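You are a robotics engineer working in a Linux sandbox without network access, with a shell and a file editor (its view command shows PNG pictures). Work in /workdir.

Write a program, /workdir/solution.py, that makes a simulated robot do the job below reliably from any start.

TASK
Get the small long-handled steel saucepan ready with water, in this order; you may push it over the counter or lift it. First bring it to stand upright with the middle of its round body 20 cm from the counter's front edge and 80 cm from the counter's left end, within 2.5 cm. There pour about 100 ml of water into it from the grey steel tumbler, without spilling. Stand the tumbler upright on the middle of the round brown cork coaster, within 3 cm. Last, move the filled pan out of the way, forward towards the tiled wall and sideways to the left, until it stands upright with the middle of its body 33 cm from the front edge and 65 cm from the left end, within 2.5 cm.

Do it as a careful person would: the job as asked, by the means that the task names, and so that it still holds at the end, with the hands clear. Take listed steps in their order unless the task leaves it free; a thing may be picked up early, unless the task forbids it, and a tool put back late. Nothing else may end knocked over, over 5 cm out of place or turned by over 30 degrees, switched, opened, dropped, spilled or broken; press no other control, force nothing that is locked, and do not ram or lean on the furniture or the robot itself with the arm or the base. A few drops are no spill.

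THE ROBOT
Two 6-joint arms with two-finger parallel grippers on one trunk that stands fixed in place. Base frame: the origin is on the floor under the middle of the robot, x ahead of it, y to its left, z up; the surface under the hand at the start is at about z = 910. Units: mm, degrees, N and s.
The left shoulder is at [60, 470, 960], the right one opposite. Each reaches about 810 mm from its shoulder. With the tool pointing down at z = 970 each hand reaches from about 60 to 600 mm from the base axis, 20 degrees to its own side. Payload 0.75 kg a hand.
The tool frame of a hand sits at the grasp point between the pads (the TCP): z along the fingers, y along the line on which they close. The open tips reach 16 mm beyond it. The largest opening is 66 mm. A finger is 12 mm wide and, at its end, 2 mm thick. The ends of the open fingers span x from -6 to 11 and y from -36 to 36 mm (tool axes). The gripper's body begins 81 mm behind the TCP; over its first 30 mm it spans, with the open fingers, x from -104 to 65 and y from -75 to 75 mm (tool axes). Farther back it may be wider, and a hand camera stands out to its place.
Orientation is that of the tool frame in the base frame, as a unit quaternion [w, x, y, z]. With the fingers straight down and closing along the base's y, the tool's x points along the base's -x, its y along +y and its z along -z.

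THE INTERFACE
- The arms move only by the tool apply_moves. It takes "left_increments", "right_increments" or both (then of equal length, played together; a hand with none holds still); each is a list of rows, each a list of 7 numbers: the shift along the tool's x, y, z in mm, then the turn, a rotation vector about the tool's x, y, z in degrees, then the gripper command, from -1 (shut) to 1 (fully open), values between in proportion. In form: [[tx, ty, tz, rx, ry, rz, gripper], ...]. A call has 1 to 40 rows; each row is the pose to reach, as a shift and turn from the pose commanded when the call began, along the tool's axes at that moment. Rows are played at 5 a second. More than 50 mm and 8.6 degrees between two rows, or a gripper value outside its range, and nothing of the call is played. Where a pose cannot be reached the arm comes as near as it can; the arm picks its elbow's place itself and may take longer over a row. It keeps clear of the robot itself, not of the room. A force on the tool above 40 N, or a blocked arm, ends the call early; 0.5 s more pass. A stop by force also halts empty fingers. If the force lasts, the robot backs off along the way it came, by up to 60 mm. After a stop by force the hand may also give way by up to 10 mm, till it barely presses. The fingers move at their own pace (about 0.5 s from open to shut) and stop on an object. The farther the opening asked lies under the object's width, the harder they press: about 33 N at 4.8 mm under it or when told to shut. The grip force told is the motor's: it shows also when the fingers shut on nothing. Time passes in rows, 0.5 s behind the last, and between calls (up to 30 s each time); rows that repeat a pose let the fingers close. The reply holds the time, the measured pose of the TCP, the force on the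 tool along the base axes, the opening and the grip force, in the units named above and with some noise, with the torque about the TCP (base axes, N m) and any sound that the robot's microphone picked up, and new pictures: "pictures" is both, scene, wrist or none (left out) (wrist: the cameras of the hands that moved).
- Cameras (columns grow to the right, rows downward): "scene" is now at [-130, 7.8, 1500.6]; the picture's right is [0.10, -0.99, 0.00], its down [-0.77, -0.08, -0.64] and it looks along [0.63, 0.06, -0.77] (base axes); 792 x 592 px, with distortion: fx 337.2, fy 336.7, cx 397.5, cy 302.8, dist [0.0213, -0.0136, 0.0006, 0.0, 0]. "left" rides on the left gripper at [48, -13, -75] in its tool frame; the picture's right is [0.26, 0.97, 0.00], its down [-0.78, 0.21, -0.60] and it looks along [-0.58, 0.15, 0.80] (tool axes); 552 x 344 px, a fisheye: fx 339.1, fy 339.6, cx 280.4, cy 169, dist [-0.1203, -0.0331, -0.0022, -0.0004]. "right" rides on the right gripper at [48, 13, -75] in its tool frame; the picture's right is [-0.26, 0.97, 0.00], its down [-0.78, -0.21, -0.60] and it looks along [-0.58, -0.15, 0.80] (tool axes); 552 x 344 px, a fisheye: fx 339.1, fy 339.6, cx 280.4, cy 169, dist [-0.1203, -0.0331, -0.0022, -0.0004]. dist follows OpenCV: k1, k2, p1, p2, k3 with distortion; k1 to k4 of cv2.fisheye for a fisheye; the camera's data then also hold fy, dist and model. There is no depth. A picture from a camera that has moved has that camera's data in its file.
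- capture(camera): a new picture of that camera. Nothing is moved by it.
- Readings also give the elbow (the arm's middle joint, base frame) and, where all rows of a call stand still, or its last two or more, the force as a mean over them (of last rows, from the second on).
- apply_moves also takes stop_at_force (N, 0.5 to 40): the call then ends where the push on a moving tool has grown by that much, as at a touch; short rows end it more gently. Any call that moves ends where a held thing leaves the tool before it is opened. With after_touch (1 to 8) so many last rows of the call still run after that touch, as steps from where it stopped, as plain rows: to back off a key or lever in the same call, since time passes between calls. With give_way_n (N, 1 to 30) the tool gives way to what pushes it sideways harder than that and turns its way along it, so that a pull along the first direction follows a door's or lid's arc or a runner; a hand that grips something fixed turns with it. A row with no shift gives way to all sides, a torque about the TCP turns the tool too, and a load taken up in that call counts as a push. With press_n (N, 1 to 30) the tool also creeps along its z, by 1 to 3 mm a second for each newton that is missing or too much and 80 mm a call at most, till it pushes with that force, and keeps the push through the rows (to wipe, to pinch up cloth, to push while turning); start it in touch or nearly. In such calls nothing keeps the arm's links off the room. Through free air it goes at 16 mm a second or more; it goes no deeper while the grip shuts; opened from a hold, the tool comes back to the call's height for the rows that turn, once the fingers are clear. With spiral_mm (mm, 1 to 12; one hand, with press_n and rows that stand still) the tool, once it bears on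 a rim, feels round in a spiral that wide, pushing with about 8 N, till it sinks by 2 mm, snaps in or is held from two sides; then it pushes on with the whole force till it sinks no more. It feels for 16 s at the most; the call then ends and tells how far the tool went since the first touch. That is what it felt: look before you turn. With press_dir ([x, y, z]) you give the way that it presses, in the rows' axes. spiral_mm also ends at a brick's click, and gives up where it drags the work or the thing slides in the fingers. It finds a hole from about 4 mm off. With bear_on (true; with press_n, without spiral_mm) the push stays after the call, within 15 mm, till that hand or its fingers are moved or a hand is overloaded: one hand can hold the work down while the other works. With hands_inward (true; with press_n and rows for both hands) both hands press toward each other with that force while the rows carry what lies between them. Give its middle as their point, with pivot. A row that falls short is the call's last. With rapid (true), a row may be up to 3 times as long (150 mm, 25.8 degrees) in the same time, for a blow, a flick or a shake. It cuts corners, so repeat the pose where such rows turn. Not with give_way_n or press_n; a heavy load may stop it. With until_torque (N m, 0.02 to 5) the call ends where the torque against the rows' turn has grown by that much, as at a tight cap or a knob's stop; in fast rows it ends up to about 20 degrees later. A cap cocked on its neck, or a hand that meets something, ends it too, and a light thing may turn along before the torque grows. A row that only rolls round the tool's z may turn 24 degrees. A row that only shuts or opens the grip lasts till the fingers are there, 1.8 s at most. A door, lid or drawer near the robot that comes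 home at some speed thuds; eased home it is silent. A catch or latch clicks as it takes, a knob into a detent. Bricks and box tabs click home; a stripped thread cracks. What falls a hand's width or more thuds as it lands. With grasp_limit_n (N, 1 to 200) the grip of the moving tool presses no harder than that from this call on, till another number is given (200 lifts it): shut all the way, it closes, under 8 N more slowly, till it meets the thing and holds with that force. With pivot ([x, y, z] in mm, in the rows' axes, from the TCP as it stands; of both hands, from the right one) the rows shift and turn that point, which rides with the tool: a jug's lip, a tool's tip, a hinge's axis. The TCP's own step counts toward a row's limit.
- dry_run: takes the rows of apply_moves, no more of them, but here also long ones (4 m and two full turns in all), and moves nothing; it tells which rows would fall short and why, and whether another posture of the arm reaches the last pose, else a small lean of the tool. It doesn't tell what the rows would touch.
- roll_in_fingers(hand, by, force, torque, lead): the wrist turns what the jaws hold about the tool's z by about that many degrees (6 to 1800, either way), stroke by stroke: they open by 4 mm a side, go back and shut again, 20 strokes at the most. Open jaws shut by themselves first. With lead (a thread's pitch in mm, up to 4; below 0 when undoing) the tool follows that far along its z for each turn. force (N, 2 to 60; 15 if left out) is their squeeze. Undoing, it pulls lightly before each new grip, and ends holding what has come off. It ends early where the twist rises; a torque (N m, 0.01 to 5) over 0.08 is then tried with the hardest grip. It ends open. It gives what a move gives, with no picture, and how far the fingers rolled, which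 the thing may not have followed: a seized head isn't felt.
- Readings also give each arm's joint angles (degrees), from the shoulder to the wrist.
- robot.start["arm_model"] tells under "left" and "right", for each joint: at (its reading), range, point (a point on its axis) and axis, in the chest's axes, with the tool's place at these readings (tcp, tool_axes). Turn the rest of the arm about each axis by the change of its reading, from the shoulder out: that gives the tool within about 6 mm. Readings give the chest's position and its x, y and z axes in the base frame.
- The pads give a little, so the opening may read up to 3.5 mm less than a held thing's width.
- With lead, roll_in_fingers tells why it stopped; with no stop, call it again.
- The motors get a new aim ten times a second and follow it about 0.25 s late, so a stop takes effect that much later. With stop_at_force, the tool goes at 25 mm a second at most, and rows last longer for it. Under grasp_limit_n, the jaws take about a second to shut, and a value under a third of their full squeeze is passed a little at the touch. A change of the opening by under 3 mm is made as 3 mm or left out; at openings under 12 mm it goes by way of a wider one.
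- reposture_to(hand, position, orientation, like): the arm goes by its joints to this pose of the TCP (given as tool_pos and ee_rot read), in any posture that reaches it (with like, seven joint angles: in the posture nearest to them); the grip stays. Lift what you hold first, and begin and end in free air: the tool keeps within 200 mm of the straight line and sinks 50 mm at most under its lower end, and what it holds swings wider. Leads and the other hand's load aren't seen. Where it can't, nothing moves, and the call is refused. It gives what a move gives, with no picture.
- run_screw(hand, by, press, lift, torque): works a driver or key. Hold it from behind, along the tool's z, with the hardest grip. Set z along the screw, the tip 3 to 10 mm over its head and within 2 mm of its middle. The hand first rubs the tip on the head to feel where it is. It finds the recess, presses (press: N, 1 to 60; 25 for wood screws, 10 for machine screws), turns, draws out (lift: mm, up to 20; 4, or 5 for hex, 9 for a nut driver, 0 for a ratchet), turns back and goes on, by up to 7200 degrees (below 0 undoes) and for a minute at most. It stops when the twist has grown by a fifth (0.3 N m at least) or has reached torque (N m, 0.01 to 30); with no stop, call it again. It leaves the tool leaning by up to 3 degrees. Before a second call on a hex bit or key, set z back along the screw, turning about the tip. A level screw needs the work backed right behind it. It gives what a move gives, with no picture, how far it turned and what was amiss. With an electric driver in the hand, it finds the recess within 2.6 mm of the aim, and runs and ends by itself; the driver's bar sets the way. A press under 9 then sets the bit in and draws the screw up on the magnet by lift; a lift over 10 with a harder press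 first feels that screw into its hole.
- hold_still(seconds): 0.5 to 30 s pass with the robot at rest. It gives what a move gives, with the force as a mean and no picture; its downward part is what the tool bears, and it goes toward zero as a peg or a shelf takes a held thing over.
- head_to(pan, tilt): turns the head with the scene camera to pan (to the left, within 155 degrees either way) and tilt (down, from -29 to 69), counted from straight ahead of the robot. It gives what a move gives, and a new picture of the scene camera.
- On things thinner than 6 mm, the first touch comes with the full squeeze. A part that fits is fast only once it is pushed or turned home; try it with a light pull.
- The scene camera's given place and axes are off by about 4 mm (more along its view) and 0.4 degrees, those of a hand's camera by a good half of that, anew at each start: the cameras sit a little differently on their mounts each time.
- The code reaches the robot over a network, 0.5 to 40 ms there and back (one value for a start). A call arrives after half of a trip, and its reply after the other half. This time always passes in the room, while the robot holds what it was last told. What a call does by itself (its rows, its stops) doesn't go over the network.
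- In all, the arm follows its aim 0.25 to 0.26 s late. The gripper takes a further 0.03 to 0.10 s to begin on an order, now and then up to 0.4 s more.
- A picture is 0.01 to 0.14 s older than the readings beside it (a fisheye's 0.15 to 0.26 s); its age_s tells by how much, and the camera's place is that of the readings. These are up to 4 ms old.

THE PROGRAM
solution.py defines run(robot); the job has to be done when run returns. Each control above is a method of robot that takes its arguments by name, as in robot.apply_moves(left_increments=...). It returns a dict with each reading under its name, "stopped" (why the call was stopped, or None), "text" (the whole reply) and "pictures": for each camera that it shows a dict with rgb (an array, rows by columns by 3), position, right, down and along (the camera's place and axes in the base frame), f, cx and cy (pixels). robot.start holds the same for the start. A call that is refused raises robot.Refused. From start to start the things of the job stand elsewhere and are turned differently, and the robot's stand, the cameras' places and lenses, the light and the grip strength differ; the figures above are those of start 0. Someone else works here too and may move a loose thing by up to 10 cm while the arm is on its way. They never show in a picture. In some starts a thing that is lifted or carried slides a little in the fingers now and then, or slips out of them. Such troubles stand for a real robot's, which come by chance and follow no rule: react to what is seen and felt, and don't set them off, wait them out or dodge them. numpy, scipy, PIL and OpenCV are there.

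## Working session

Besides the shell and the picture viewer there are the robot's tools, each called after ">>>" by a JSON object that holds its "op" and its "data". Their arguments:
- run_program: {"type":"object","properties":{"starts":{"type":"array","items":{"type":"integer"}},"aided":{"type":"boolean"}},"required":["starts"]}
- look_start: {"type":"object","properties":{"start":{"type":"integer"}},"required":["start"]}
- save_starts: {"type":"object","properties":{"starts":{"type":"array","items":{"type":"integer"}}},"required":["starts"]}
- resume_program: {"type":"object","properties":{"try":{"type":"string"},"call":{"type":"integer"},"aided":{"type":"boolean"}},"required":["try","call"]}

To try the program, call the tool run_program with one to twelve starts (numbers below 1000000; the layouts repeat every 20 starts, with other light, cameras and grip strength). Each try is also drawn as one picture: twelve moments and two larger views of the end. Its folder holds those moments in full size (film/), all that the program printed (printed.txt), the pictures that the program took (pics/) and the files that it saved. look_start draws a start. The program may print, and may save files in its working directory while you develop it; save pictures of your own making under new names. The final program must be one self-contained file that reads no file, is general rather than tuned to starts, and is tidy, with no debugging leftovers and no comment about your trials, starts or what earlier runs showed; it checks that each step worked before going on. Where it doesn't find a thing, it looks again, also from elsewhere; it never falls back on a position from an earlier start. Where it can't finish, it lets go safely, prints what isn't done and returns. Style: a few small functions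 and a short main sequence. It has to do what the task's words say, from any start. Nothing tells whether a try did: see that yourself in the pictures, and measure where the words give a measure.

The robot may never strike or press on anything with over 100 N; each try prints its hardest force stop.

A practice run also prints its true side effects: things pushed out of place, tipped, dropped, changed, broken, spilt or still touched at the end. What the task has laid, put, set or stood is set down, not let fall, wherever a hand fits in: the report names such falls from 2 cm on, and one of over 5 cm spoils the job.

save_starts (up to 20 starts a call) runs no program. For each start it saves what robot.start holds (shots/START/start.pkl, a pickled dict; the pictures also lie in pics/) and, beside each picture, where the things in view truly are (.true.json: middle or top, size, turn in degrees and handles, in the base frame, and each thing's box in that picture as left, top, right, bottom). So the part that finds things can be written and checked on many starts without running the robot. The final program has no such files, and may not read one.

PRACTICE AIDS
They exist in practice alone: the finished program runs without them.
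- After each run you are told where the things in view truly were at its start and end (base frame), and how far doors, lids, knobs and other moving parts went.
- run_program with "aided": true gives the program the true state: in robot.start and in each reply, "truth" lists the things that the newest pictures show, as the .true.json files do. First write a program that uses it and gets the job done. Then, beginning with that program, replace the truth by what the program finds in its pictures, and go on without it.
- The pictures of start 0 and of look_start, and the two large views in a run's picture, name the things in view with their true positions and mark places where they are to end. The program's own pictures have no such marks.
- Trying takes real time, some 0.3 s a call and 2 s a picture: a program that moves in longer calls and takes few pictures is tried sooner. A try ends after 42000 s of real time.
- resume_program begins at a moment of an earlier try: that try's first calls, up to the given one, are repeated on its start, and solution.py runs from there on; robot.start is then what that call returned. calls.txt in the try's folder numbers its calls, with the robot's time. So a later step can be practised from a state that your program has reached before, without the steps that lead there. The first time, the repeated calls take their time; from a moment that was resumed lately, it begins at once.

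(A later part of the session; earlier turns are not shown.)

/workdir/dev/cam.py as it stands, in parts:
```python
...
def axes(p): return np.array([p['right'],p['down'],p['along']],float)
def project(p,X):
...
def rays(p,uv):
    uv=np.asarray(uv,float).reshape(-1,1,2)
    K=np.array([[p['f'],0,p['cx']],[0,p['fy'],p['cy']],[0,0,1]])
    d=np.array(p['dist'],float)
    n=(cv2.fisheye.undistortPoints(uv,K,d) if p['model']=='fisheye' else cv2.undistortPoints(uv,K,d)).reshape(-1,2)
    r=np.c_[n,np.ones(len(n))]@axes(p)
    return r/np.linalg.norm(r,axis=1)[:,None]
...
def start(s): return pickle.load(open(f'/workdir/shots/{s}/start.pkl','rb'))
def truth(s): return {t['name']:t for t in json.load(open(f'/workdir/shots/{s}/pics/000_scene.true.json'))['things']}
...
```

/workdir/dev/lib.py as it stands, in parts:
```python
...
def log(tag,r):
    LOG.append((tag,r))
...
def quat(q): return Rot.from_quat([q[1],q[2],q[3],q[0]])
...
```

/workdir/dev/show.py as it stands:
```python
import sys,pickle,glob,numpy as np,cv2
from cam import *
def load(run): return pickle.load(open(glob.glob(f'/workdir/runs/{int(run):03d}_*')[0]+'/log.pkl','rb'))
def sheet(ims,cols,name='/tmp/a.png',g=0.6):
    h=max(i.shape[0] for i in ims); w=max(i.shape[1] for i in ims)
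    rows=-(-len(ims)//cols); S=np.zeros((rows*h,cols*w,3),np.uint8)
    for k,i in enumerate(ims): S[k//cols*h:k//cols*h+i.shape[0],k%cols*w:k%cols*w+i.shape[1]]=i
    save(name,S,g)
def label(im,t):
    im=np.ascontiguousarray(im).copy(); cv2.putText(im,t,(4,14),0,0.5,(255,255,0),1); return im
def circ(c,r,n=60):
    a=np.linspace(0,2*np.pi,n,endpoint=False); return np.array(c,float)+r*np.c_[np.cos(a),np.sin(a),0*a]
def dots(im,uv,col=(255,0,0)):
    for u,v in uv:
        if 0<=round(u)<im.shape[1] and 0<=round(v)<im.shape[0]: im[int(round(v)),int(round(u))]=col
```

```bash
cd /workdir/dev && cat >> show.py <<'EOF'
def runs(n):
    out={}
    for d in glob.glob(f'/workdir/runs/{int(n):03d}_start*'):
        try: out[int(d.split('start')[-1])]=pickle.load(open(d+'/log.pkl','rb'))
        except Exception as e: pass
    return dict(sorted(out.items()))
def tr(r,name):
    for t in r.get('truth',[]):
        if t['name']==name: return t
np.set_printoptions(precision=1,suppress=True,linewidth=200)
EOF
cat > manh.py <<'EOF'
from show import *
from scipy.spatial.transform import Rotation as Rot
def segments(p,minlen=12):
    g=cv2.cvtColor(p['rgb'],cv2.COLOR_RGB2GRAY)
    s=cv2.createLineSegmentDetector().detect(g)[0].reshape(-1,4)
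    l=np.hypot(s[:,0]-s[:,2],s[:,1]-s[:,3]); s=s[l>minlen]; l=l[l>minlen]
    a,b=rays(p,s[:,:2]),rays(p,s[:,2:]); n=np.cross(a,b); n/=np.linalg.norm(n,axis=1)[:,None]
    return s,l,n,a,b
def manhattan(p,span=7,ret=False):
    s,l,n,a,b=segments(p)
    mid=(a+b)/np.linalg.norm(a+b,axis=1)[:,None]
    g=np.radians(np.arange(-span,span+.1,1.)); W=np.stack(np.meshgrid(g,g,g),-1).reshape(-1,3)
    M=Rot.from_rotvec(W).as_matrix()
    lever=np.sqrt(1-mid**2)+0.05
    e=(np.abs(np.einsum('kij,nj->kni',M,n))/lever).min(-1)
    R=Rot.from_rotvec(W[(np.exp(-(e/0.02)**2)@l).argmax()])
    for sig in (0.02,0.015,0.01,0.01,0.007,0.007,0.007):
        m=R.apply(n); k=(np.abs(m)/lever).argmin(1); i=np.arange(len(k)); res=m[i,k]/lever[i,k]
        J=np.cross(m,np.eye(3)[k])/lever[i,k][:,None]
        w=l**1.5/(1+(res/sig)**2)**2
        H=(J.T*w)@J
        R=Rot.from_rotvec(-np.linalg.solve(H+np.eye(3)*1,(J.T*w)@res))*R
    if ret: return R,s,k,res,H
    return R
def fixed(p,R):
    q=dict(p)
    for k in ('right','down','along'): q[k]=R.apply(p[k])
    return q
if __name__=='__main__':
    from lib import quat
    for s,L in runs(6).items():
        line=''
        for tag,r in L:
            if tag in('p65','s110','s65','up','r0','r45','r85','r0b'):
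                R=manhattan(r['pictures']['right']); t=quat(r['right_ee_rot']).apply([0,0,1]); az=np.arctan2(t[1],t[0])
                v=Rot.from_euler('z',-az).apply(R.as_rotvec(degrees=True))
                line+=f' {tag}[{v[0]:4.1f}{v[1]:5.1f}{v[2]:5.1f}]'
        print(f'{s:2d}',line)
EOF
python3 manh.py; python3 - <<'EOF'
from show import *
L=runs(6)[10]
for tag,r in L: 
    t=tr(r,'steel tumbler'); print(tag,t and (t['centre'],t['yaw']),r.get('right_tool_pos'))
EOF
```

```text
 1  p65[ 5.7 -1.5  1.2] s110[-1.7  0.8 -4.1] s65[-1.2  0.4 -3.1] up[-0.8  1.2 -3.9] r0[-0.3  1.3  0.4] r45[ 0.1  0.3 -3.3] r85[-0.3  1.7  0.3] r0b[-0.1  1.9  0.7]
 2  p65[ 5.9  4.8 -2.3] s110[-0.1  0.3 -0.8] s65[ 0.5  1.0 -0.8] up[ 0.9  1.8 -1.0] r0[ 0.5  0.9 -0.7] r45[ 0.5  0.0 -2.4] r85[ 0.6  0.8 -0.7] r0b[ 0.5  0.7 -1.3]
 3  p65[ 1.0 -0.3  1.2] s110[-1.5 -0.1 -1.2] s65[-1.2  1.4  0.2] up[-0.7  0.7  0.3] r0[-0.8  0.4 -0.3] r45[-0.7 -1.2 -3.5] r85[-1.0  0.5  0.2] r0b[-0.9  0.6  0.1]
 5  p65[-2.6  6.3 -7.3] s110[-1.6  3.0 -0.4] s65[-5.8 -5.1  1.1] up[-1.1  2.8 -0.0] r0[-1.0  1.9  0.3] r45[-0.8  1.1 -1.4] r85[-1.2  2.1  0.5] r0b[-1.2  1.8  0.1]
 6  p65[ 6.7 -0.8  3.0] s110[ 0.2  1.0 -0.9] s65[ 0.2  1.7 -0.3] up[ 0.5  2.1 -0.8] r0[ 0.5  0.7 -0.7] r45[ 0.2  1.8  2.0] r85[ 0.8  0.6 -0.5] r0b[ 0.6  0.9 -0.7]
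 7  p65[-4.8  3.9 -0.9] s110[-1.6  2.9  2.2] s65[-1.3  3.4  2.3] up[-1.9  4.0  1.3] r0[-2.1  4.8 -2.4] r45[-1.9  2.2 -2.5] r85[-1.3  3.2 -1.5] r0b[-2.5  4.8 -1.0]
10  p65[ 4.3  5.8  8.7] s110[-1.5  1.5 -1.3] s65[-0.7 -0.2 -3.0] up[-1.5  1.6  0.8] r0[-1.4  1.1 -1.0] r45[-1.5  1.5 -0.4] r85[-0.9  1.8 -1.4] r0b[-1.3  0.1 -1.7]
11  p65[ 2.7 -0.8  1.5] s110[ 2.0 -1.7 -1.6] s65[ 2.1 -2.9 -2.8] up[ 2.3 -2.1 -0.9] r0[ 2.4 -1.8 -1.3] r45[ 2.2 -2.3 -1.7] r85[ 2.2 -1.8 -0.9] r0b[ 2.2 -2.1 -1.7]
13  p65[-1.6 -0.1 -0.2] s110[-0.2 -0.4  0.6] s65[-0.5 -1.0 -0.1] up[-0.5 -0.7 -1.4] r0[-0.9 -1.1 -0.0] r45[-0.4 -0.9 -0.4] r85[-0.4  0.6  1.1] r0b[-0.8 -0.8 -0.0]
15  p65[ 1.2 -2.9  0.7] s110[ 0.5 -1.7 -0.0] s65[-0.2 -1.5 -0.9] up[ 0.5 -2.0  0.2] r0[ 0.2 -2.2 -0.7] r45[ 0.3 -3.6 -4.0] r85[ 0.8 -0.7  0.2] r0b[ 0.3 -2.0 -0.5]
17  p65[ 2.9  1.5 -4.1] s110[ 3.7  0.1 -4.2] s65[ 3.9  0.3 -3.5] up[ 4.1  1.5 -1.5] r0[ 4.3  1.4 -1.6] r45[ 4.6 -0.9 -6.8] r85[ 4.4  1.8 -1.9] r0b[ 4.3  1.2 -1.8]
18  p65[ 0.6  9.4 -7.4] s110[ 1.9  3.0 -2.0] s65[ 2.5  1.6 -4.8] up[ 2.9  3.1 -0.7] r0[ 2.8  4.2 -1.2] r45[ 2.9  1.3 -2.8] r85[ 3.0  0.4 -3.2] r0b[ 2.3  0.6  0.1]
start ([495.0, -350.0, 957.0], 103.0) [296.8, -193.8, 1189.0]
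park ([495.0, -350.0, 957.0], 103.0) [296.3, -193.5, 1188.9]
park ([495.0, -350.0, 957.0], 103.0) [261.6, -473.8, 1168.7]
left ([495.0, -350.0, 957.0], 103.0) [261.5, -473.8, 1168.5]
mid ([495.0, -350.0, 957.0], 103.0) [261.4, -473.8, 1168.4]
top1 ([495.0, -350.0, 957.0], 103.0) [432.5, -369.4, 1111.9]
top2 ([495.0, -350.0, 957.0], 103.0) [474.7, -357.7, 1060.4]
p65 ([495.0, -350.0, 957.0], 103.0) [419.7, -369.8, 1033.0]
s110 ([495.0, -350.0, 957.0], 103.0) [389.7, -378.3, 973.3]
s65 ([495.0, -350.0, 957.0], 103.0) [431.3, -368.0, 955.6]
up ([495.0, -350.0, 957.0], 103.0) [420.1, -372.7, 997.1]
r0 ([504.0, -341.0, 957.0], 73.0) [553.7, -97.4, 979.8]
r45 ([504.0, -341.0, 957.0], 73.0) [553.5, -96.6, 979.1]
r85 ([504.0, -341.0, 957.0], 73.0) [553.1, -95.3, 979.6]
r0b ([504.0, -341.0, 957.0], 73.0) [553.2, -94.4, 979.6]
```

```bash
cd /workdir/dev && grep -E "^(s65|up|r0) " ../runs/006_start10/out.txt | cut -c1-200; grep -hE "^(up|top2) " ../runs/006_start{11,2,18}/out.txt | cut -c1-150; python3 - <<'EOF'
from show import *
RS=runs(6)
print(dict(RS[10])['up']['text'][-900:])
ims=[]
for s,L in RS.items():
    r=dict(L)['top2']; p=r['pictures']['right']; T=tr(r,'steel tumbler')['centre']
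    u,v=project(p,[T[0],T[1],995]).astype(int)
    im=np.pad(p['rgb'],((130,130),(130,130),(0,0)))[v+130-110:v+130+110,u+130-130:u+130+130]
    ims.append(label(cv2.resize(im,None,fx=1.6,fy=1.6,interpolation=cv2.INTER_CUBIC),str(s)))
sheet(ims,4,g=0.8)
EOF
```

```text
s65        t=19.6 r p=[ 431.3 -368.   955.6] err=[-1.  -0.7 -0.4] rerr=[0.4 0.4 0.1] q=[15.0, -11.6, 0.0, 146.0, -2.7, -14.2, 2.8] F=[-10.8, -3.8, 3.3] T=[-0.19, 0.49, 0.04] op=66.0 gf=0.0 stop=None
up         t=21.1 r p=[ 420.1 -372.7  997.1] err=[  21.5    3.9 -112.9] rerr=[-0.2  1.3 -0.3] q=[15.0, -20.8, 0.0, 143.2, -10.2, -1.1, 10.3] F=[4.2, -2.2, -12.5] T=[0.07, -0.4, 0.1] op=66.0 gf=0.1 sto
r0         t=25.2 r p=[553.7 -97.4 979.8] err=[  24.2    2.1 -100.2] rerr=[ 0.1 -0.1 -0.3] q=[36.7, 23.8, 0.0, 95.4, -14.3, -4.6, 13.6] F=[-13.1, -11.3, 0.7] T=[0.35, -0.27, 0.02] op=66.0 gf=0.1 stop=
top2       t=12.3 r p=[ 383.1 -371.9 1059.4] err=[-1.8 -1.1 -0.6] rerr=[ 0.6 -0.3 -0.1] q=[16.6, -4.4, 0.0, 95.3, 0.5, 88.8, -0.3] F=[-11.3, -4.8, -10
up         t=21.5 r p=[ 306.8 -395.2 1104.1] err=[-1.6 -1.  -5.9] rerr=[0.3 0.7 0. ] q=[16.1, -55.3, 0.0, 140.3, 1.6, 35.7, -1.4] F=[5.3, 0.9, -9.5] T
top2       t=13.0 r p=[ 340.8 -262.9 1059.9] err=[-1.1 -2.  -0.1] rerr=[-0.4 -0.4 -0.1] q=[36.7, -2.1, 0.0, 92.5, -0.5, 89.5, 0.1] F=[-11.5, -6.8, -7.
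up         t=22.2 r p=[ 280.3 -307.3 1103.5] err=[ 2.6  1.3 -6.5] rerr=[-1.   0.9  0.2] q=[36.5, -51.2, 0.0, 138.7, 0.0, 33.7, -0.4] F=[4.4, 1.5, -8.2
top2       t=13.6 r p=[ 519.  -175.3 1041.8] err=[-10.4 -14.5 -18.2] rerr=[-2.   2.3 -1.7] q=[32.9, 38.2, 0.0, 36.0, -0.7, 98.7, 1.0] F=[29.8, 19.0, 1
up         t=21.7 r p=[ 482.7 -196.2 1100.4] err=[-0.8 -5.2 -9.6] rerr=[-4.   5.5 -1.5] q=[33.6, -2.4, 0.0, 100.6, -3.3, 28.7, 3.5] F=[2.5, 1.2, -9.3]
1, 1168.2]
left_ee_rot: [-0.004, -0.001, 1.0, 0.001]
left_wrist_force: [4.7, -0.1, 3.1]
left_torque: [0.0, 0.11, 0.01]
left_opening: 66.0
left_grasp_force: 0.1
left_joint angles: [-0.3, -29.2, 0.0, 96.3, -0.1, 113.5, -0.2]
left_elbow: [-34.1, 470.1, 1251.0]
right_tool_pos: [420.1, -372.7, 997.1]
right_ee_rot: [0.486, -0.114, 0.864, 0.066]
right_wrist_force: [4.2, -2.2, -12.5]
right_torque: [0.07, -0.4, 0.1]
right_opening: 66.0
right_grasp_force: 0.1
right_joint angles: [15.0, -20.8, 0.0, 143.2, -10.2, -1.1, 10.3]
right_elbow: [11.1, -482.8, 1261.9]
right hand out of reach, approached as far as the arm can: row 4 (row 4: the arm can't take that pose from this posture; short by 26.0 mm and 0.0 degrees)
right joints allow a turn about the tool's z of: [220.0, -270.0]
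chest position: [0.2, 0.1, 960.0]
chest axes: [[1.0, 0.0, 0.0], [0.0, 1.0, 0.0], [0.0, 0.0, 1.0]]
head pan, tilt: [8.1, 41.9]
```

View /tmp/a.png

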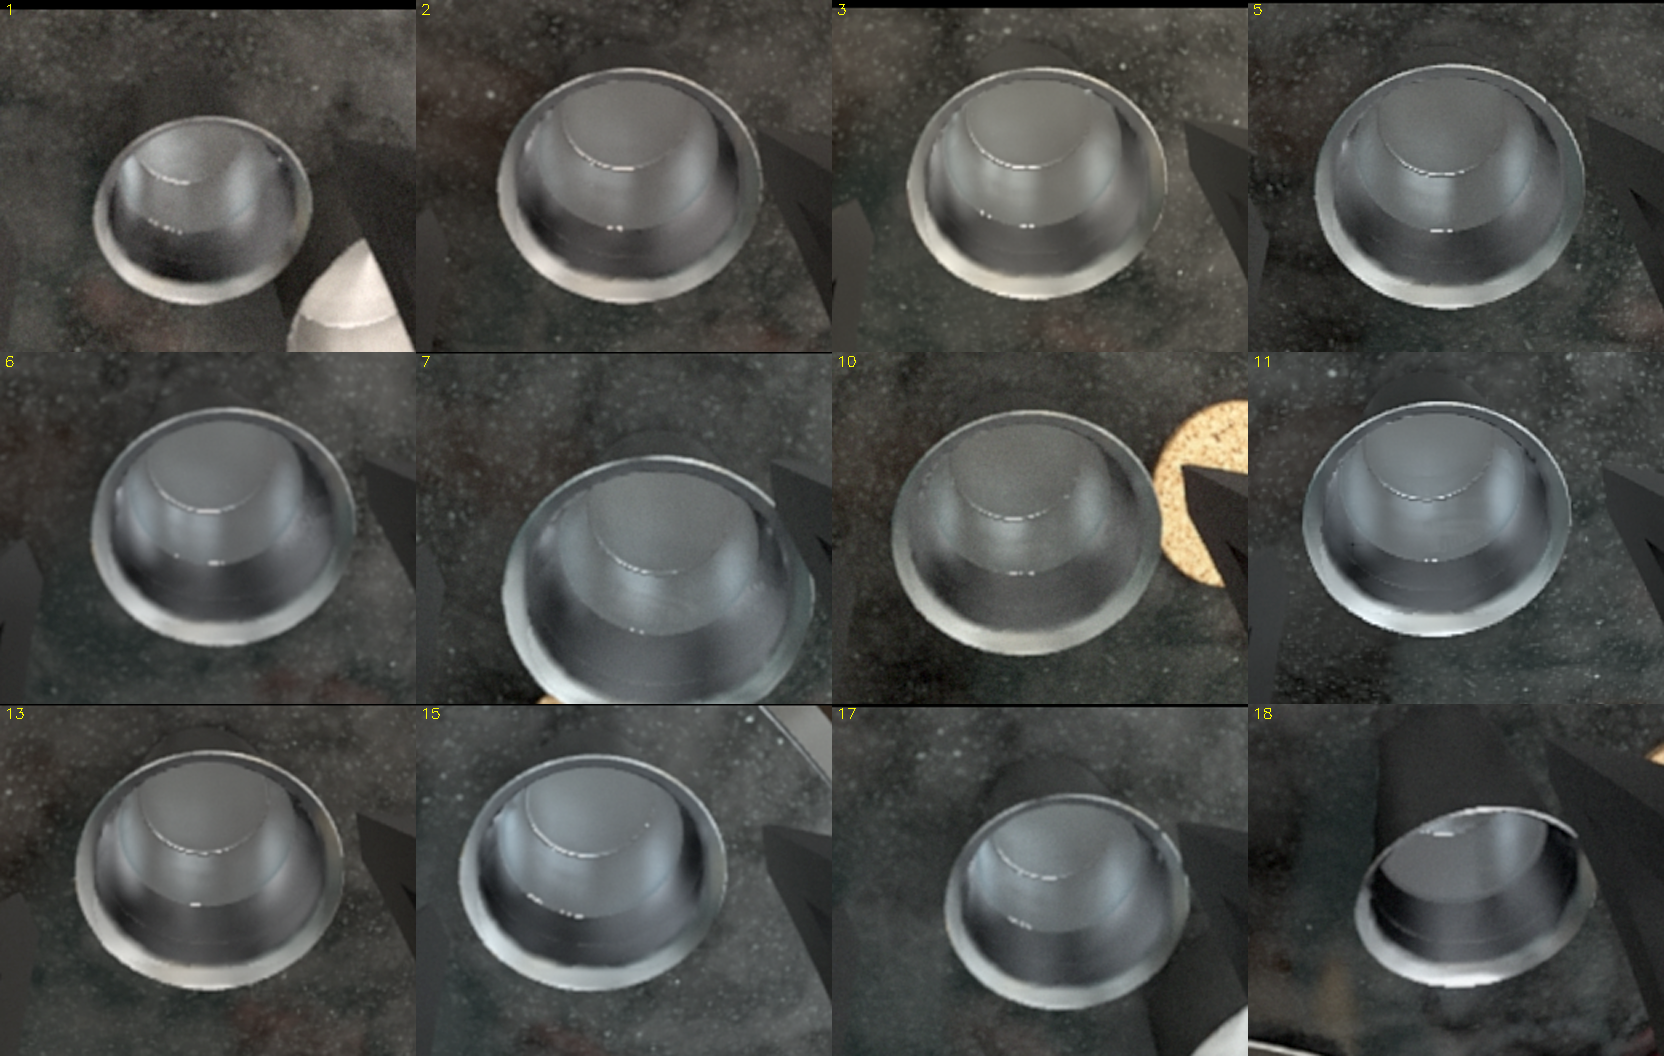

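```bash
cd /workdir/dev && python3 - <<'EOF'
from show import *
L=dict(runs(6)[18])
for t in ('top1','top2'): print(t,[ (k,v) for k,v in L[t].items() if 'hand' in k or k=='stopped'])
EOF
cat > vis.py <<'EOF'
import numpy as np
import cv2
from scipy import ndimage, optimize
from scipy.spatial.transform import Rotation

UP = np.array([0., 0., 1.])
TOP = 910.
SLAB = 36.
PAN_R, PAN_H = 69.5, 70.
CUP_R, CUP_H = 37.5, 93.
MAT_R, MAT_H = 50., 6.


def heading(deg):
    a = np.radians(deg)
    return np.stack([np.cos(a), np.sin(a), 0 * a], -1)


class View:
    """A picture with its camera: projects points, casts rays and samples brightness."""

    def __init__(self, pic):
        self.rgb = np.asarray(pic["rgb"], np.float32)
        self.grey = self.rgb.mean(2)
        self.eye = np.array(pic["position"], float)
        self.axes = np.array([pic["right"], pic["down"], pic["along"]], float)
        self.matrix = np.array([[pic["f"], 0, pic["cx"]], [0, pic["fy"], pic["cy"]], [0, 0, 1.]])
        self.dist = np.array(pic["dist"], float)
        self.fisheye = pic["model"] == "fisheye"

    def pixels(self, points):
        x, y, z = np.moveaxis((points - self.eye) @ self.axes.T, -1, 0)
        k = self.dist
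        if self.fisheye:
            r = np.hypot(x, y) + 1e-9
            t = np.minimum(np.arctan2(r, z), 1.25)
            s = t * np.polyval([*k[::-1], 1], t * t) / r
            u, v = x * s, y * s
        else:
            x, y = x / np.maximum(z, 1), y / np.maximum(z, 1)
            r2 = np.minimum(x * x + y * y, 3)
            s = np.polyval([k[4], k[1], k[0], 1], r2)
            u = x * s + 2 * k[2] * x * y + k[3] * (r2 + 2 * x * x)
            v = y * s + 2 * k[3] * x * y + k[2] * (r2 + 2 * y * y)
        return np.stack([u, v, np.ones_like(u)], -1) @ self.matrix[:2].T

    def rays(self, pixels):
        undo = cv2.fisheye.undistortPoints if self.fisheye else cv2.undistortPoints
        flat = undo(np.array(pixels, float).reshape(-1, 1, 2), self.matrix, self.dist)[:, 0]
        rays = np.c_[flat, np.ones(len(flat))] @ self.axes
        return rays / np.linalg.norm(rays, axis=1, keepdims=True)

    def sample(self, points, image=None):
        u, v = np.moveaxis(self.pixels(points), -1, 0)
        return ndimage.map_coordinates(self.grey if image is None else image, [v, u], order=1, cval=np.nan)

    def level(self):
        """Turn the camera's axes so that the room's straight lines run along the base axes."""
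        ends = cv2.createLineSegmentDetector().detect(self.grey.astype(np.uint8))[0].reshape(-1, 2, 2)
        length = np.linalg.norm(ends[:, 0] - ends[:, 1], axis=1)
        ends, length = ends[length > 15], length[length > 15]
        a, b = self.rays(ends[:, 0]), self.rays(ends[:, 1])
        normal = np.cross(a, b)
        normal /= np.linalg.norm(normal, axis=1, keepdims=True)
        lever = np.sqrt(1.01 - ((a + b) / 2) ** 2)
        turn, each = Rotation.identity(), np.arange(len(a))
        for width in (0.02, 0.015, 0.01, 0.007, 0.005, 0.005, 0.005):
            n = turn.apply(normal)
            axis = (np.abs(n) / lever).argmin(1)
            miss = (n / lever)[each, axis]
            slope = np.cross(n, np.eye(3)[axis]) / lever[each, axis, None]
            weighted = slope.T * length ** 1.5 / (1 + (miss / width) ** 2) ** 2
            turn = Rotation.from_rotvec(-np.linalg.solve(weighted @ slope + 100 * np.eye(3), weighted @ miss)) * turn
        self.axes = turn.apply(self.axes)
        return turn


def grid(xs, ys, z):
    return np.stack(np.meshgrid(xs, ys, [z], indexing="ij"), -1)[:, :, 0]


def step_place(profiles, places, reach=3):
    """Where the profiles (one a column) step up most, by their median, and by how much."""
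    step = np.nan_to_num(profiles[2 * reach:] - profiles[:-2 * reach]).clip(-40, 40)
    score = step.mean(1)
    best = int(score.argmax())
    near = slice(max(best - 2 * reach, 0), best + 2 * reach + 1)
    weight = (score[near] - score[best] / 2).clip(0)
    return float(places[reach:-reach][near] @ weight / weight.sum()), score[best]


def find_front(view):
    xs = np.arange(600., 150, -1)
    wood = view.rgb[..., 0] - view.rgb[..., 2]
    return step_place(view.sample(grid(xs, np.arange(-400., 500, 5), TOP - SLAB), wood), xs)


def find_left(view, front):
    ys = np.arange(450., 1250, 1.5)
    return step_place(view.sample(grid(np.arange(front + 30, front + 720, 5), ys, TOP)).T, ys)
EOF
cat > t1.py <<'EOF'
from show import *
import vis; from vis import *
RS=runs(6)
def cases():
    for s,L in RS.items():
        D=dict(L); T={t['name']:t for t in D['mid']['truth']}
        yield s,D['mid']['pictures']['scene'],D['left']['pictures']['scene'],T
if __name__=='__main__':
  for s,p,pl,T in cases():
    c=T['granite counter']['top']; out=[]
    for pic in (p,pl):
      for lev in (0,1):
        v=View(pic)
        if lev: t=v.level().as_rotvec(degrees=True)
        f,sf=find_front(v); l,sl=find_left(v,f)
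        out.append(f'{f-c[0]+390:5.1f} {l-c[1]-950:5.1f} ({sf:.0f},{sl:.0f})')
      out.append(str(np.round(t*10).astype(int)))
    print(f'{s:2d} f={p["f"]:.0f}',' | '.join(out))
EOF
python3 t1.py
```

```text
top1 [('stopped', None), ('right hand out of reach, approached as far as the arm can', 'row 19 (row 19: the arm is stretched; short by 11.0 mm and 1.0 degrees)')]
top2 [('stopped', None)]
 1 f=422  12.1   2.0 (24,20) |   7.0  -4.4 (24,20) | [0 3 0] |  11.2   7.8 (18,25) |   5.4  -0.4 (18,25) | [-1  4  0]
 2 f=412  -5.8  -4.5 (21,33) |  -4.2  -2.1 (21,33) | [ 0 -1  1] |  -7.8  -8.0 (15,33) |  -6.7  -3.0 (15,33) | [ 1 -1  2]
 3 f=321   2.1   7.9 (21,33) |   2.5  -2.4 (21,33) | [-3  0 -2] |   0.6   4.5 (21,33) |   2.6  -2.9 (22,33) | [-3 -1 -2]
 5 f=363  -4.6 -20.8 (25,28) |  -6.5 -18.2 (28,28) | [ 3  1 -3] |  -1.2 -17.8 (25,29) |  -1.3 -12.5 (27,29) | [ 3  0 -2]
 6 f=320   3.9  -8.9 (17,36) |  -0.9  -6.2 (17,36) | [2 3 2] |   3.4  -4.4 (17,33) |  -0.9  -3.2 (17,33) | [1 3 2]
 7 f=337   8.5   9.3 (19,23) |   1.8  -0.3 (22,23) | [-1  4  3] |   6.8  11.9 (20,25) |   1.2  -0.5 (23,25) | [-3  4  3]
10 f=407  -1.9  -3.4 (20,36) |   0.2   1.0 (21,36) | [ 1 -1 -1] |   1.0  -6.1 (18,33) |   0.9  -1.9 (18,33) | [2 0 0]
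11 f=354  -4.4  -8.8 (19,39) |  -2.3  -2.2 (19,39) | [ 1 -1  2] |  -4.1  -8.3 (17,39) |  -4.4  -2.7 (17,39) | [2 0 1]
13 f=348   1.9   8.1 (21,39) |  -1.0  -2.5 (21,39) | [-1  2 -3] |   1.4   6.3 (21,37) |  -2.5  -2.3 (22,37) | [-1  2 -2]
15 f=365   4.0  -9.1 (17,28) |   1.8  -5.0 (17,28) | [1 1 2] |   3.4  -5.6 (15,27) |   1.6  -3.9 (15,28) | [0 1 2]
17 f=412   3.3  25.0 (16,15) |  -1.1   5.9 (20,16) | [-4  3  3] |   0.5  20.8 (13,24) |  -0.7   3.8 (15,23) | [-5  0  2]
18 f=335   5.5  -5.7 (16,25) |   2.7 -10.9 (20,26) | [ 1  2 -4] |   7.8   0.3 (18,23) |   2.4  -8.6 (21,23) | [ 1  3 -4]
```

```bash
cd /workdir/dev && cat > t2.py <<'EOF'
from t1 import *
def find_back(view,front,left):
    xs=np.arange(front+650,front+900,2.)
    teal=view.rgb[...,1]+view.rgb[...,2]-2*view.rgb[...,0]
    return step_place(view.sample(grid(xs,np.arange(left-1500,left-20,5),TOP),teal),xs),step_place(view.sample(grid(xs,np.arange(left-500,left-20,5),TOP)),xs)
for s,p,pl,T in cases():
    c=T['granite counter']['top']; out=[]
    for pic in (p,pl):
        v=View(pic); v.level()
        f,sf=find_front(v); l,sl=find_left(v,f); (b,sb),(b2,sb2)=find_back(v,f,l)
        out.append(f'{f-c[0]+390:5.1f} {l-c[1]-950:5.1f} depth {b-f:.1f} ({sb:.0f}) {b2-f:.1f} ({sb2:.0f})')
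    print(f'{s:2d}',' | '.join(out))
EOF
python3 t2.py; python3 - <<'EOF'
import sys; sys.path.insert(0,'/workdir/dev')
from show import *
RS=runs(6)
sheet([dict(RS[s])[t]['pictures']['scene']['rgb'] for s in (5,17) for t in ('mid','left')],2,g=0.8)
EOF
```

```text
 1   7.0  -4.4 depth 821.7 (6) 811.7 (29) |   5.4  -0.4 depth 823.4 (5) 811.9 (29)
 2  -4.2  -2.1 depth 817.2 (6) 807.2 (30) |  -6.7  -3.0 depth 817.4 (5) 807.0 (30)
 3   2.5  -2.4 depth 826.0 (4) 811.3 (27) |   2.6  -2.9 depth 828.5 (4) 811.7 (25)
 5  -6.5 -18.2 depth 810.8 (5) 799.2 (30) |  -1.3 -12.5 depth 821.8 (5) 807.5 (30)
 6  -0.9  -6.2 depth 819.5 (5) 806.1 (27) |  -0.9  -3.2 depth 821.7 (5) 810.7 (26)
 7   1.8  -0.3 depth 830.8 (4) 816.8 (26) |   1.2  -0.5 depth 828.7 (4) 815.5 (26)
10   0.2   1.0 depth 835.9 (6) 825.1 (32) |   0.9  -1.9 depth 832.8 (4) 820.5 (32)
11  -2.3  -2.2 depth 821.8 (5) 809.4 (29) |  -4.4  -2.7 depth 820.1 (4) 807.2 (29)
13  -1.0  -2.5 depth 829.9 (4) 814.9 (31) |  -2.5  -2.3 depth 825.5 (3) 812.2 (31)
15   1.8  -5.0 depth 817.6 (5) 807.0 (28) |   1.6  -3.9 depth 820.8 (5) 808.8 (27)
17  -1.1   5.9 depth 828.5 (5) 818.9 (28) |  -0.7   3.8 depth 832.0 (5) 822.0 (29)
18   2.7 -10.9 depth 818.5 (4) 806.1 (26) |   2.4  -8.6 depth 816.3 (4) 804.6 (26)
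```

View /tmp/a.png

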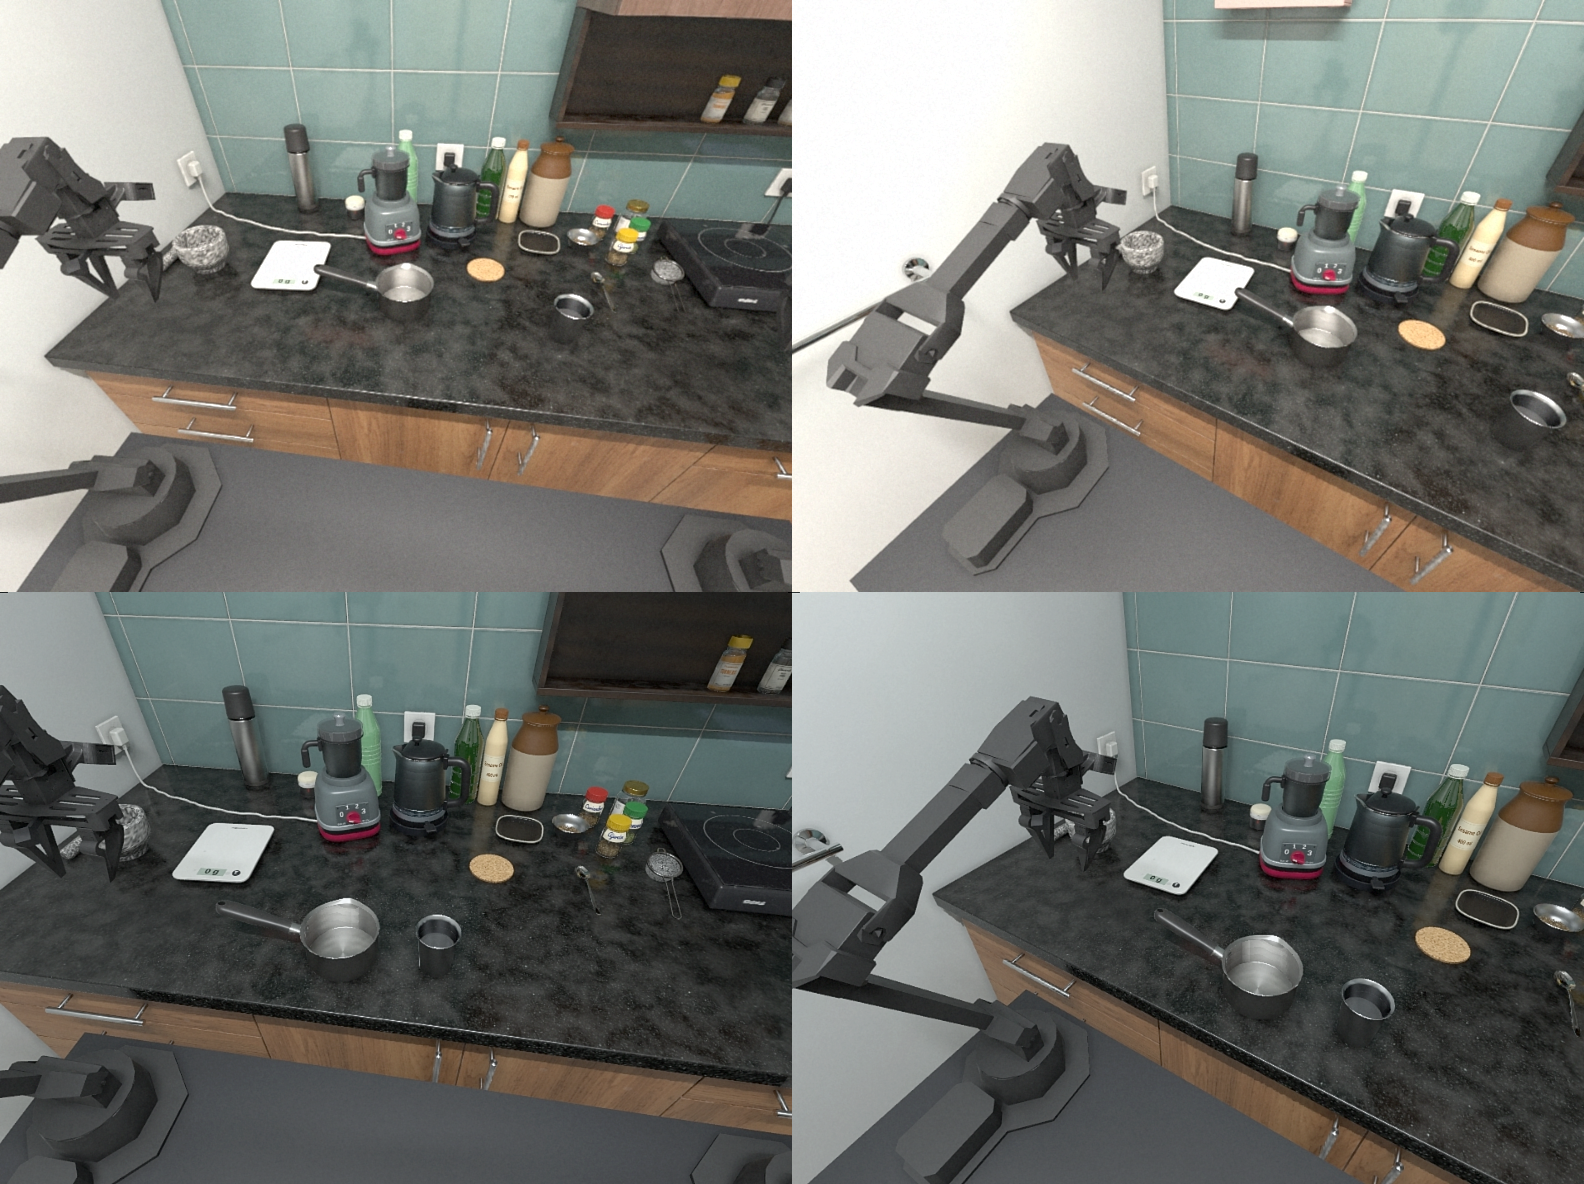

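```bash
cd /workdir/dev && cat >> vis.py <<'EOF'


def ring_scores(view, image, height, pairs, xs, ys, cap):
    """For each centre of a grid: how much brighter the image is all round on one radius than on another."""
    step = xs[1] - xs[0]
    pad = int(np.max(pairs) / step) + 2
    wide = [a[0] + step * np.arange(-pad, len(a) + pad) for a in (xs, ys)]
    flat = view.sample(grid(*wide, TOP + height), image)

    def shifted(offset):
        i, j = np.rint(offset[:2] / step).astype(int) + pad
        return flat[i:i + len(xs), j:j + len(ys)]

    ways = heading(np.arange(0, 360, 7.5))
    return np.min([np.mean([np.nan_to_num(shifted(way * light) - shifted(way * dark)).clip(-cap, cap) for way in ways], 0)
                   for light, dark in pairs], 0) / cap


def find_round(view, image, height, pairs, cap, area, ret=False):
    xs, ys = (np.arange(lo, hi, 2.) for lo, hi in area)
    score = ring_scores(view, image, height, pairs, xs, ys, cap)
    i, j = np.unravel_index(score.argmax(), score.shape)
    best = score[i, j]
    score[max(i-15,0):i+15,max(j-15,0):j+15]=0
    i2,j2=np.unravel_index(score.argmax(), score.shape); second=(round(score.max(),2),xs[i2],ys[j2])
    xs, ys = xs[i] + np.arange(-8, 8.1, .5), ys[j] + np.arange(-8, 8.1, .5)
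    fine = ring_scores(view, image, height, pairs, xs, ys, 3 * cap)
    weight = (fine - 0.8 * fine.max()).clip(0)
    return np.tensordot(weight, grid(xs, ys, TOP), 2) / weight.sum(), best, second


def logbright(view):
    return np.log(view.grey + 12)

def cork(view):
    return np.log((view.rgb[..., 0] + 25) / (view.rgb[..., 2] + 25))

def find_pan(view, area):
    return find_round(view, logbright(view), PAN_H, [(PAN_R - 3, PAN_R + 4), (PAN_R - 25, PAN_R + 15)], 0.5, area)

def find_cup(view, area):
    return find_round(view, logbright(view), CUP_H, [(CUP_R - 2, CUP_R + 4), (CUP_R - 2, CUP_R - 11)], 0.4, area)

def find_mat(view, area):
    return find_round(view, cork(view), MAT_H, [(MAT_R - 4, MAT_R + 4), (MAT_R / 2, MAT_R + 10)], 0.25, area)
EOF
cat > t3.py <<'EOF'
from t1 import *
import time
def allcases():
    for s,p,pl,T in cases(): yield s,p,T
    for s in range(20): yield 100+s,start(s)['pictures']['scene'],truth(s)
if __name__=='__main__':
  for s,p,T in allcases():
    c=np.array(T['granite counter']['top']); f,l=c[0]-390,c[1]+950
    v=View(p); v.level(); area=[(f+30,f+560),(l-1400,l-330)]
    out=[]; t0=time.time()
    for fn,name,off in ((find_pan,'milk pan',[-3,-74.5,0]),(find_cup,'steel tumbler',0),(find_mat,'coaster',0)):
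        q,sc,(s2,x2,y2)=fn(v,area); e=(q-T[name]['centre']-off)[:2]
        out.append(f'{e[0]:5.1f}{e[1]:6.1f} {sc:.2f}/{s2:.2f}@{x2-f:3.0f},{l-y2:4.0f}')
    print(f'{s:3d}',' | '.join(out))
  print(time.time()-t0)
EOF
python3 t3.py
```

```text
  1   7.7   1.8 0.90/0.34@354, 480 |   4.1   2.0 0.89/0.34@446,1100 |  -2.9   3.5 0.72/0.35@494, 722
  2  -4.0   4.2 0.89/0.42@548, 854 |  -7.5   6.8 0.81/0.34@438,1056 | -16.3   7.8 0.70/0.36@454, 682
  3   3.5   0.5 0.88/0.45@554, 854 |   0.2   0.8 0.77/0.35@448,1058 |  -9.7   3.6 0.65/0.37@476, 712
  5  -9.5  -5.4 0.85/0.42@258, 468 | -14.0   0.5 0.87/0.35@458,1074 | -25.3  -2.8 0.68/0.41@450, 692
  6  -0.9   1.3 0.89/0.44@550, 852 |  -3.6   3.8 0.86/0.34@436,1050 | -16.0   5.6 0.62/0.36@470, 710
  7   4.2   0.5 0.88/0.40@558, 866 |   2.3  -4.0 0.46/0.35@442,1082 |  14.0  -2.0 0.57/0.43@472, 684
 10   3.4  -4.1 0.81/0.39@558, 862 |   2.1 -11.0 0.78/0.37@440,1092 |  -4.8  -6.5 0.71/0.39@480, 720
 11  -1.8   2.5 0.91/0.41@552, 852 |  -5.2   4.6 0.80/0.36@442,1044 | -14.2   5.6 0.69/0.34@540, 724
 13   1.4  -1.4 0.87/0.39@550, 854 |  -2.1  -1.7 0.79/0.35@428,1080 | -12.1   1.3 0.66/0.35@472, 710
 15   1.7   2.0 0.85/0.38@550, 858 |  -1.1   3.6 0.81/0.37@478,1068 | -10.3   3.3 0.71/0.35@476, 722
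 17   1.9   2.6 0.87/0.39@556, 864 |  -1.0   0.4 0.74/0.33@482,1086 |  -8.3   0.5 0.69/0.38@486, 724
 18   2.5  -2.6 0.83/0.39@552, 868 |  -2.7   0.9 0.83/0.35@436,1080 |  -8.8  -0.7 0.76/0.39@466, 690
100   0.1   1.5 0.84/0.48@264, 458 |  -3.6   3.9 0.85/0.37@432,1064 | -11.5   2.8 0.72/0.52@478, 722
101   5.2   1.6 0.89/0.41@280, 488 |   1.8   2.0 0.78/0.35@480,1078 |  -6.0   4.0 0.74/0.32@520, 658
102  -4.0   5.4 0.92/0.39@546, 854 |  -8.0   8.0 0.86/0.35@436,1054 | -17.4   8.9 0.70/0.36@452, 678
103   5.3   0.2 0.86/0.42@470, 704 |   1.9   0.4 0.71/0.27@452,1238 |  -6.7   2.1 0.65/0.51@544, 724
104  -0.6   2.4 0.87/0.44@348, 454 |  -3.6   0.5 0.80/0.35@442,1072 | -12.1   3.9 0.64/0.33@510, 660
105 -10.0  -4.5 0.70/0.41@258, 468 | -14.3   0.8 0.80/0.38@452,1106 | -25.2  -1.9 0.65/0.31@500, 788
106  -1.6   2.8 0.87/0.40@262, 446 |  -4.2   5.3 0.86/0.30@426, 662 | -10.4  -0.4 0.38/0.36@476, 714
107   3.6   0.7 0.85/0.39@554, 866 |   1.5  -4.2 0.46/0.35@472,1116 |  12.5  -1.7 0.60/0.44@488, 726
108   1.3   0.3 0.88/0.41@556, 860 |  -2.8   0.0 0.79/0.36@438,1088 | -11.2   3.0 0.68/0.36@534, 724
109  -1.5  -0.9 0.90/0.39@552, 854 |  -4.0  -4.6 0.82/0.31@432, 662 | -11.5  -0.6 0.74/0.34@466, 714
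110   6.4  -2.7 0.81/0.41@548,1208 |   6.6 -10.5 0.75/0.30@440, 670 |  -0.6  -6.2 0.74/0.35@498, 722
111  -1.2   2.3 0.90/0.38@488, 680 |  -4.6   3.7 0.83/0.34@430, 662 | -13.5   5.1 0.70/0.37@466, 710
112   0.4   1.0 0.91/0.38@274, 454 |  -2.1   1.2 0.33/0.25@386, 836 |  -8.5   7.3 0.50/0.44@468, 706
113   2.6  -0.8 0.86/0.36@264, 444 |  -0.7  -1.3 0.79/0.33@426, 664 |  42.4 222.8 0.38/0.35@466, 680
114  -1.3   2.2 0.89/0.38@544, 848 |  -5.5   5.7 0.86/0.31@428, 660 | -14.4   7.1 0.77/0.32@456, 676
115   0.9   2.3 0.86/0.39@550, 856 |  -1.8   3.8 0.78/0.33@444,1060 | -10.5   4.2 0.72/0.35@460, 682
116   7.1   1.5 0.87/0.36@556, 850 |   3.4   0.9 0.80/0.38@476,1050 |  -3.8   2.4 0.73/0.33@476, 708
117   4.5   1.4 0.85/0.42@278, 486 |   1.6  -1.1 0.71/0.34@448,1082 |  -4.8  -2.0 0.66/0.40@474, 694
118  -0.9  -3.0 0.74/0.44@342, 544 |  -7.5   1.2 0.88/0.35@432,1080 | -12.7   0.1 0.76/0.41@478, 728
119  -0.6   0.8 0.88/0.45@296, 980 |  -4.0   5.5 0.34/0.31@444, 724 | -12.6   8.3 0.53/0.38@458, 674
0.1481480598449707
```

```bash
cd /workdir/dev && cat > t4.py <<'EOF'
from t3 import *
import itertools
def level(self,minlen,shift,widths,power):
        ends = cv2.createLineSegmentDetector().detect(self.grey.astype(np.uint8))[0].reshape(-1, 2, 2)+shift
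        length = np.linalg.norm(ends[:, 0] - ends[:, 1], axis=1)
        ends, length = ends[length > minlen], length[length > minlen]
        a, b = self.rays(ends[:, 0]), self.rays(ends[:, 1])
        normal = np.cross(a, b)
        normal /= np.linalg.norm(normal, axis=1, keepdims=True)
        lever = np.sqrt(1.01 - ((a + b) / 2) ** 2)
        turn, each = Rotation.identity(), np.arange(len(a))
        for width in widths:
            n = turn.apply(normal)
            axis = (np.abs(n) / lever).argmin(1)
            miss = (n / lever)[each, axis]
            slope = np.cross(n, np.eye(3)[axis]) / lever[each, axis, None]
            weighted = slope.T * length ** power / (1 + (miss / width) ** 2) ** 2
            turn = Rotation.from_rotvec(-np.linalg.solve(weighted @ slope + 100 * np.eye(3), weighted @ miss)) * turn
        self.axes = turn.apply(self.axes)
        return turn
def find_back(view,front,left):
    xs=np.arange(front+650,front+950,2.)
    return step_place(view.sample(grid(xs,np.arange(left-500,left-20,5),TOP)),xs)
if __name__=='__main__':
  C=list(cases())
  for minlen,power,wl in [(15,1.5,.005),(30,2,.005),(45,2,.005),(30,2,.003),(30,3,.005),(15,2.5,.008)]:
    D=[];M=[];E=[]
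    for s,p,pl,T in C:
        c=np.array(T['granite counter']['top']); f,l=c[0]-390,c[1]+950
        rr=[];e=[]
        for pic in (p,pl):
            v=View(pic); A=v.axes.copy(); t=level(v,minlen,0,(0.02,.015,.01,.007,wl,wl,wl,wl),power).as_rotvec(degrees=True); rr.append(A@t)
            ff=find_front(v)[0]; ll=find_left(v,ff)[0]; b=find_back(v,ff,ll)[0]
            q=find_cup(v,[(f+30,f+560),(l-1400,l-330)])[0]-T['steel tumbler']['centre']
            e+=[ff-f,ll-l,b-ff,q[0]]
        D.append(rr[0]-rr[1]); M.append(rr[0]); E.append(e)
    print(minlen,power,wl,'diff',np.round(100*np.mean(D,0)),np.round(100*np.std(D,0)),'mean',np.round(100*np.mean(M,0)),'E',np.mean(E,0),np.std(E,0))
EOF
python3 t4.py
```

```text
15 1.5 0.005 diff [-1.  3. -1.] [9. 6. 5.] mean [-13.  -0.   2.] E [  0.   -4.  811.2  -2.4  -0.2  -3.1 811.7  42.2] [  3.4   5.8   6.7   4.7   3.2   3.9   5.1 101.1]
30 2 0.005 diff [-2.  3. -2.] [10.  6.  4.] mean [-14.  -1.   2.] E [ -0.1  -4.  810.8  -2.5  -0.3  -3.2 811.4  42.1] [  3.3   5.3   6.2   4.5   3.    3.9   4.8 101.5]
45 2 0.005 diff [-2.  3. -1.] [11.  6.  5.] mean [-14.  -2.   2.] E [ -0.2  -3.9 810.8  -2.6  -0.3  -3.1 811.5  42.1] [  3.1   5.3   6.3   4.3   3.2   3.9   4.8 101. ]
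30 2 0.003 diff [-0.  3. -2.] [10.  8.  4.] mean [-13.  -1.   1.] E [  0.   -3.8 811.2  -2.3  -0.3  -3.2 811.3  42.1] [  3.3   5.8   6.8   4.7   3.1   4.    4.6 101.5]
30 3 0.005 diff [-1.  3. -2.] [11.  8.  4.] mean [-12.  -1.   1.] E [  0.1  -3.6 811.5  -2.2  -0.2  -3.  811.7  42.2] [  3.3   5.2   6.2   4.5   3.    3.9   4.5 101.5]
15 2.5 0.008 diff [-2.  3. -2.] [9. 6. 4.] mean [-13.  -2.   2.] E [ -0.   -3.7 811.1  -2.4  -0.2  -3.1 811.6  42.2] [  3.2   5.2   6.    4.3   3.    3.9   4.8 101.5]
```

```bash
cd /workdir/dev && cat > t5.py <<'EOF'
from t3 import *
# pan geometry from hand-camera and scene pictures with known truth
ims=[]
for s,p,T in list(allcases())[:12:2]:
    c=np.array(T['granite counter']['top']); f,l=c[0]-390,c[1]+950
    v=View(p); v.level(); P=find_pan(v,[(f+30,f+560),(l-1400,l-330)])[0]
    r=np.arange(0,260,.5); w=np.arange(-50,50,.5)
    G=P+r[None,:,None]*heading(90.)+w[:,None,None]*heading(180.)+(76+(r[None,:,None]-160)*0.24).clip(40)*UP
    im=np.stack([v.sample(G,v.rgb[...,k]) for k in range(3)],-1).astype(np.uint8)
    im[100,::20]=(255,0,0); ims.append(label(im,str(s)))
L=dict(load(4))
for t in ('view2','view3'): ims.append(L[t]['pictures']['left']['rgb'][:200,32:])
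sheet(ims,2)
EOF
python3 t5.py
```

```text
(no output)
```

View /tmp/a.png

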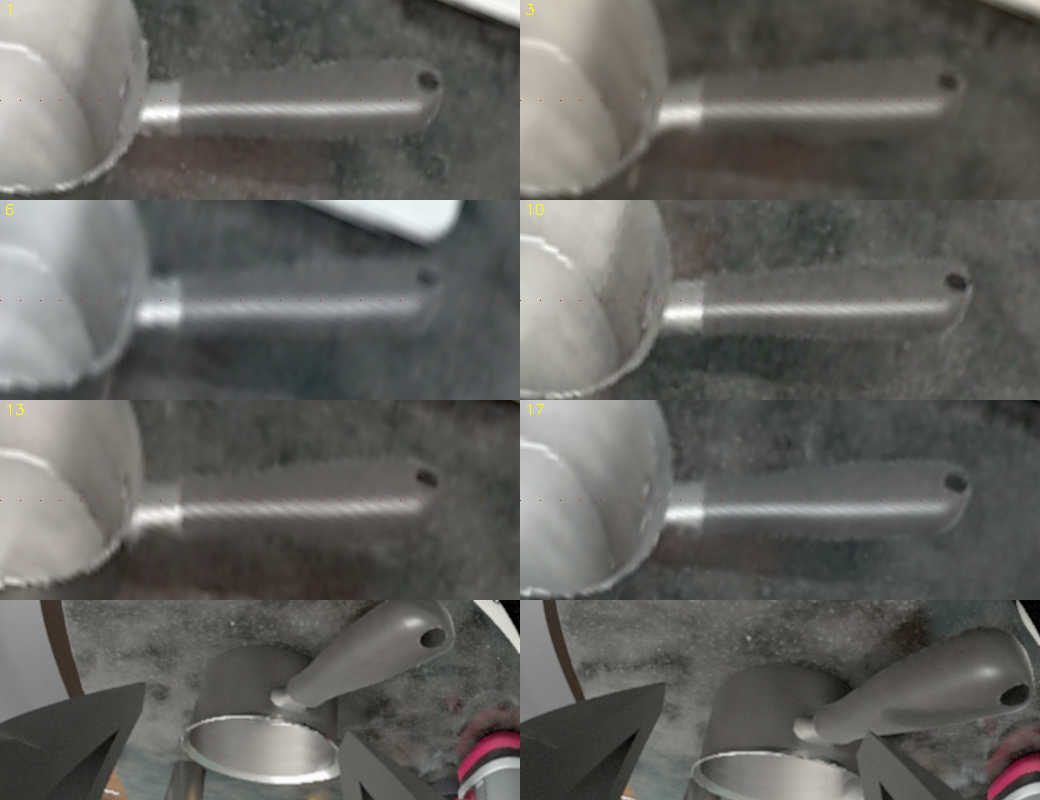

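```bash
cd /workdir/dev && python3 - <<'EOF'
from show import *
RS=runs(6)
ims=[label(dict(L)['s65']['pictures']['right']['rgb'][:,130:450],str(s)) for s,L in RS.items()][:10]
sheet(ims,5,g=0.7)
EOF
```

```text
(no output)
```

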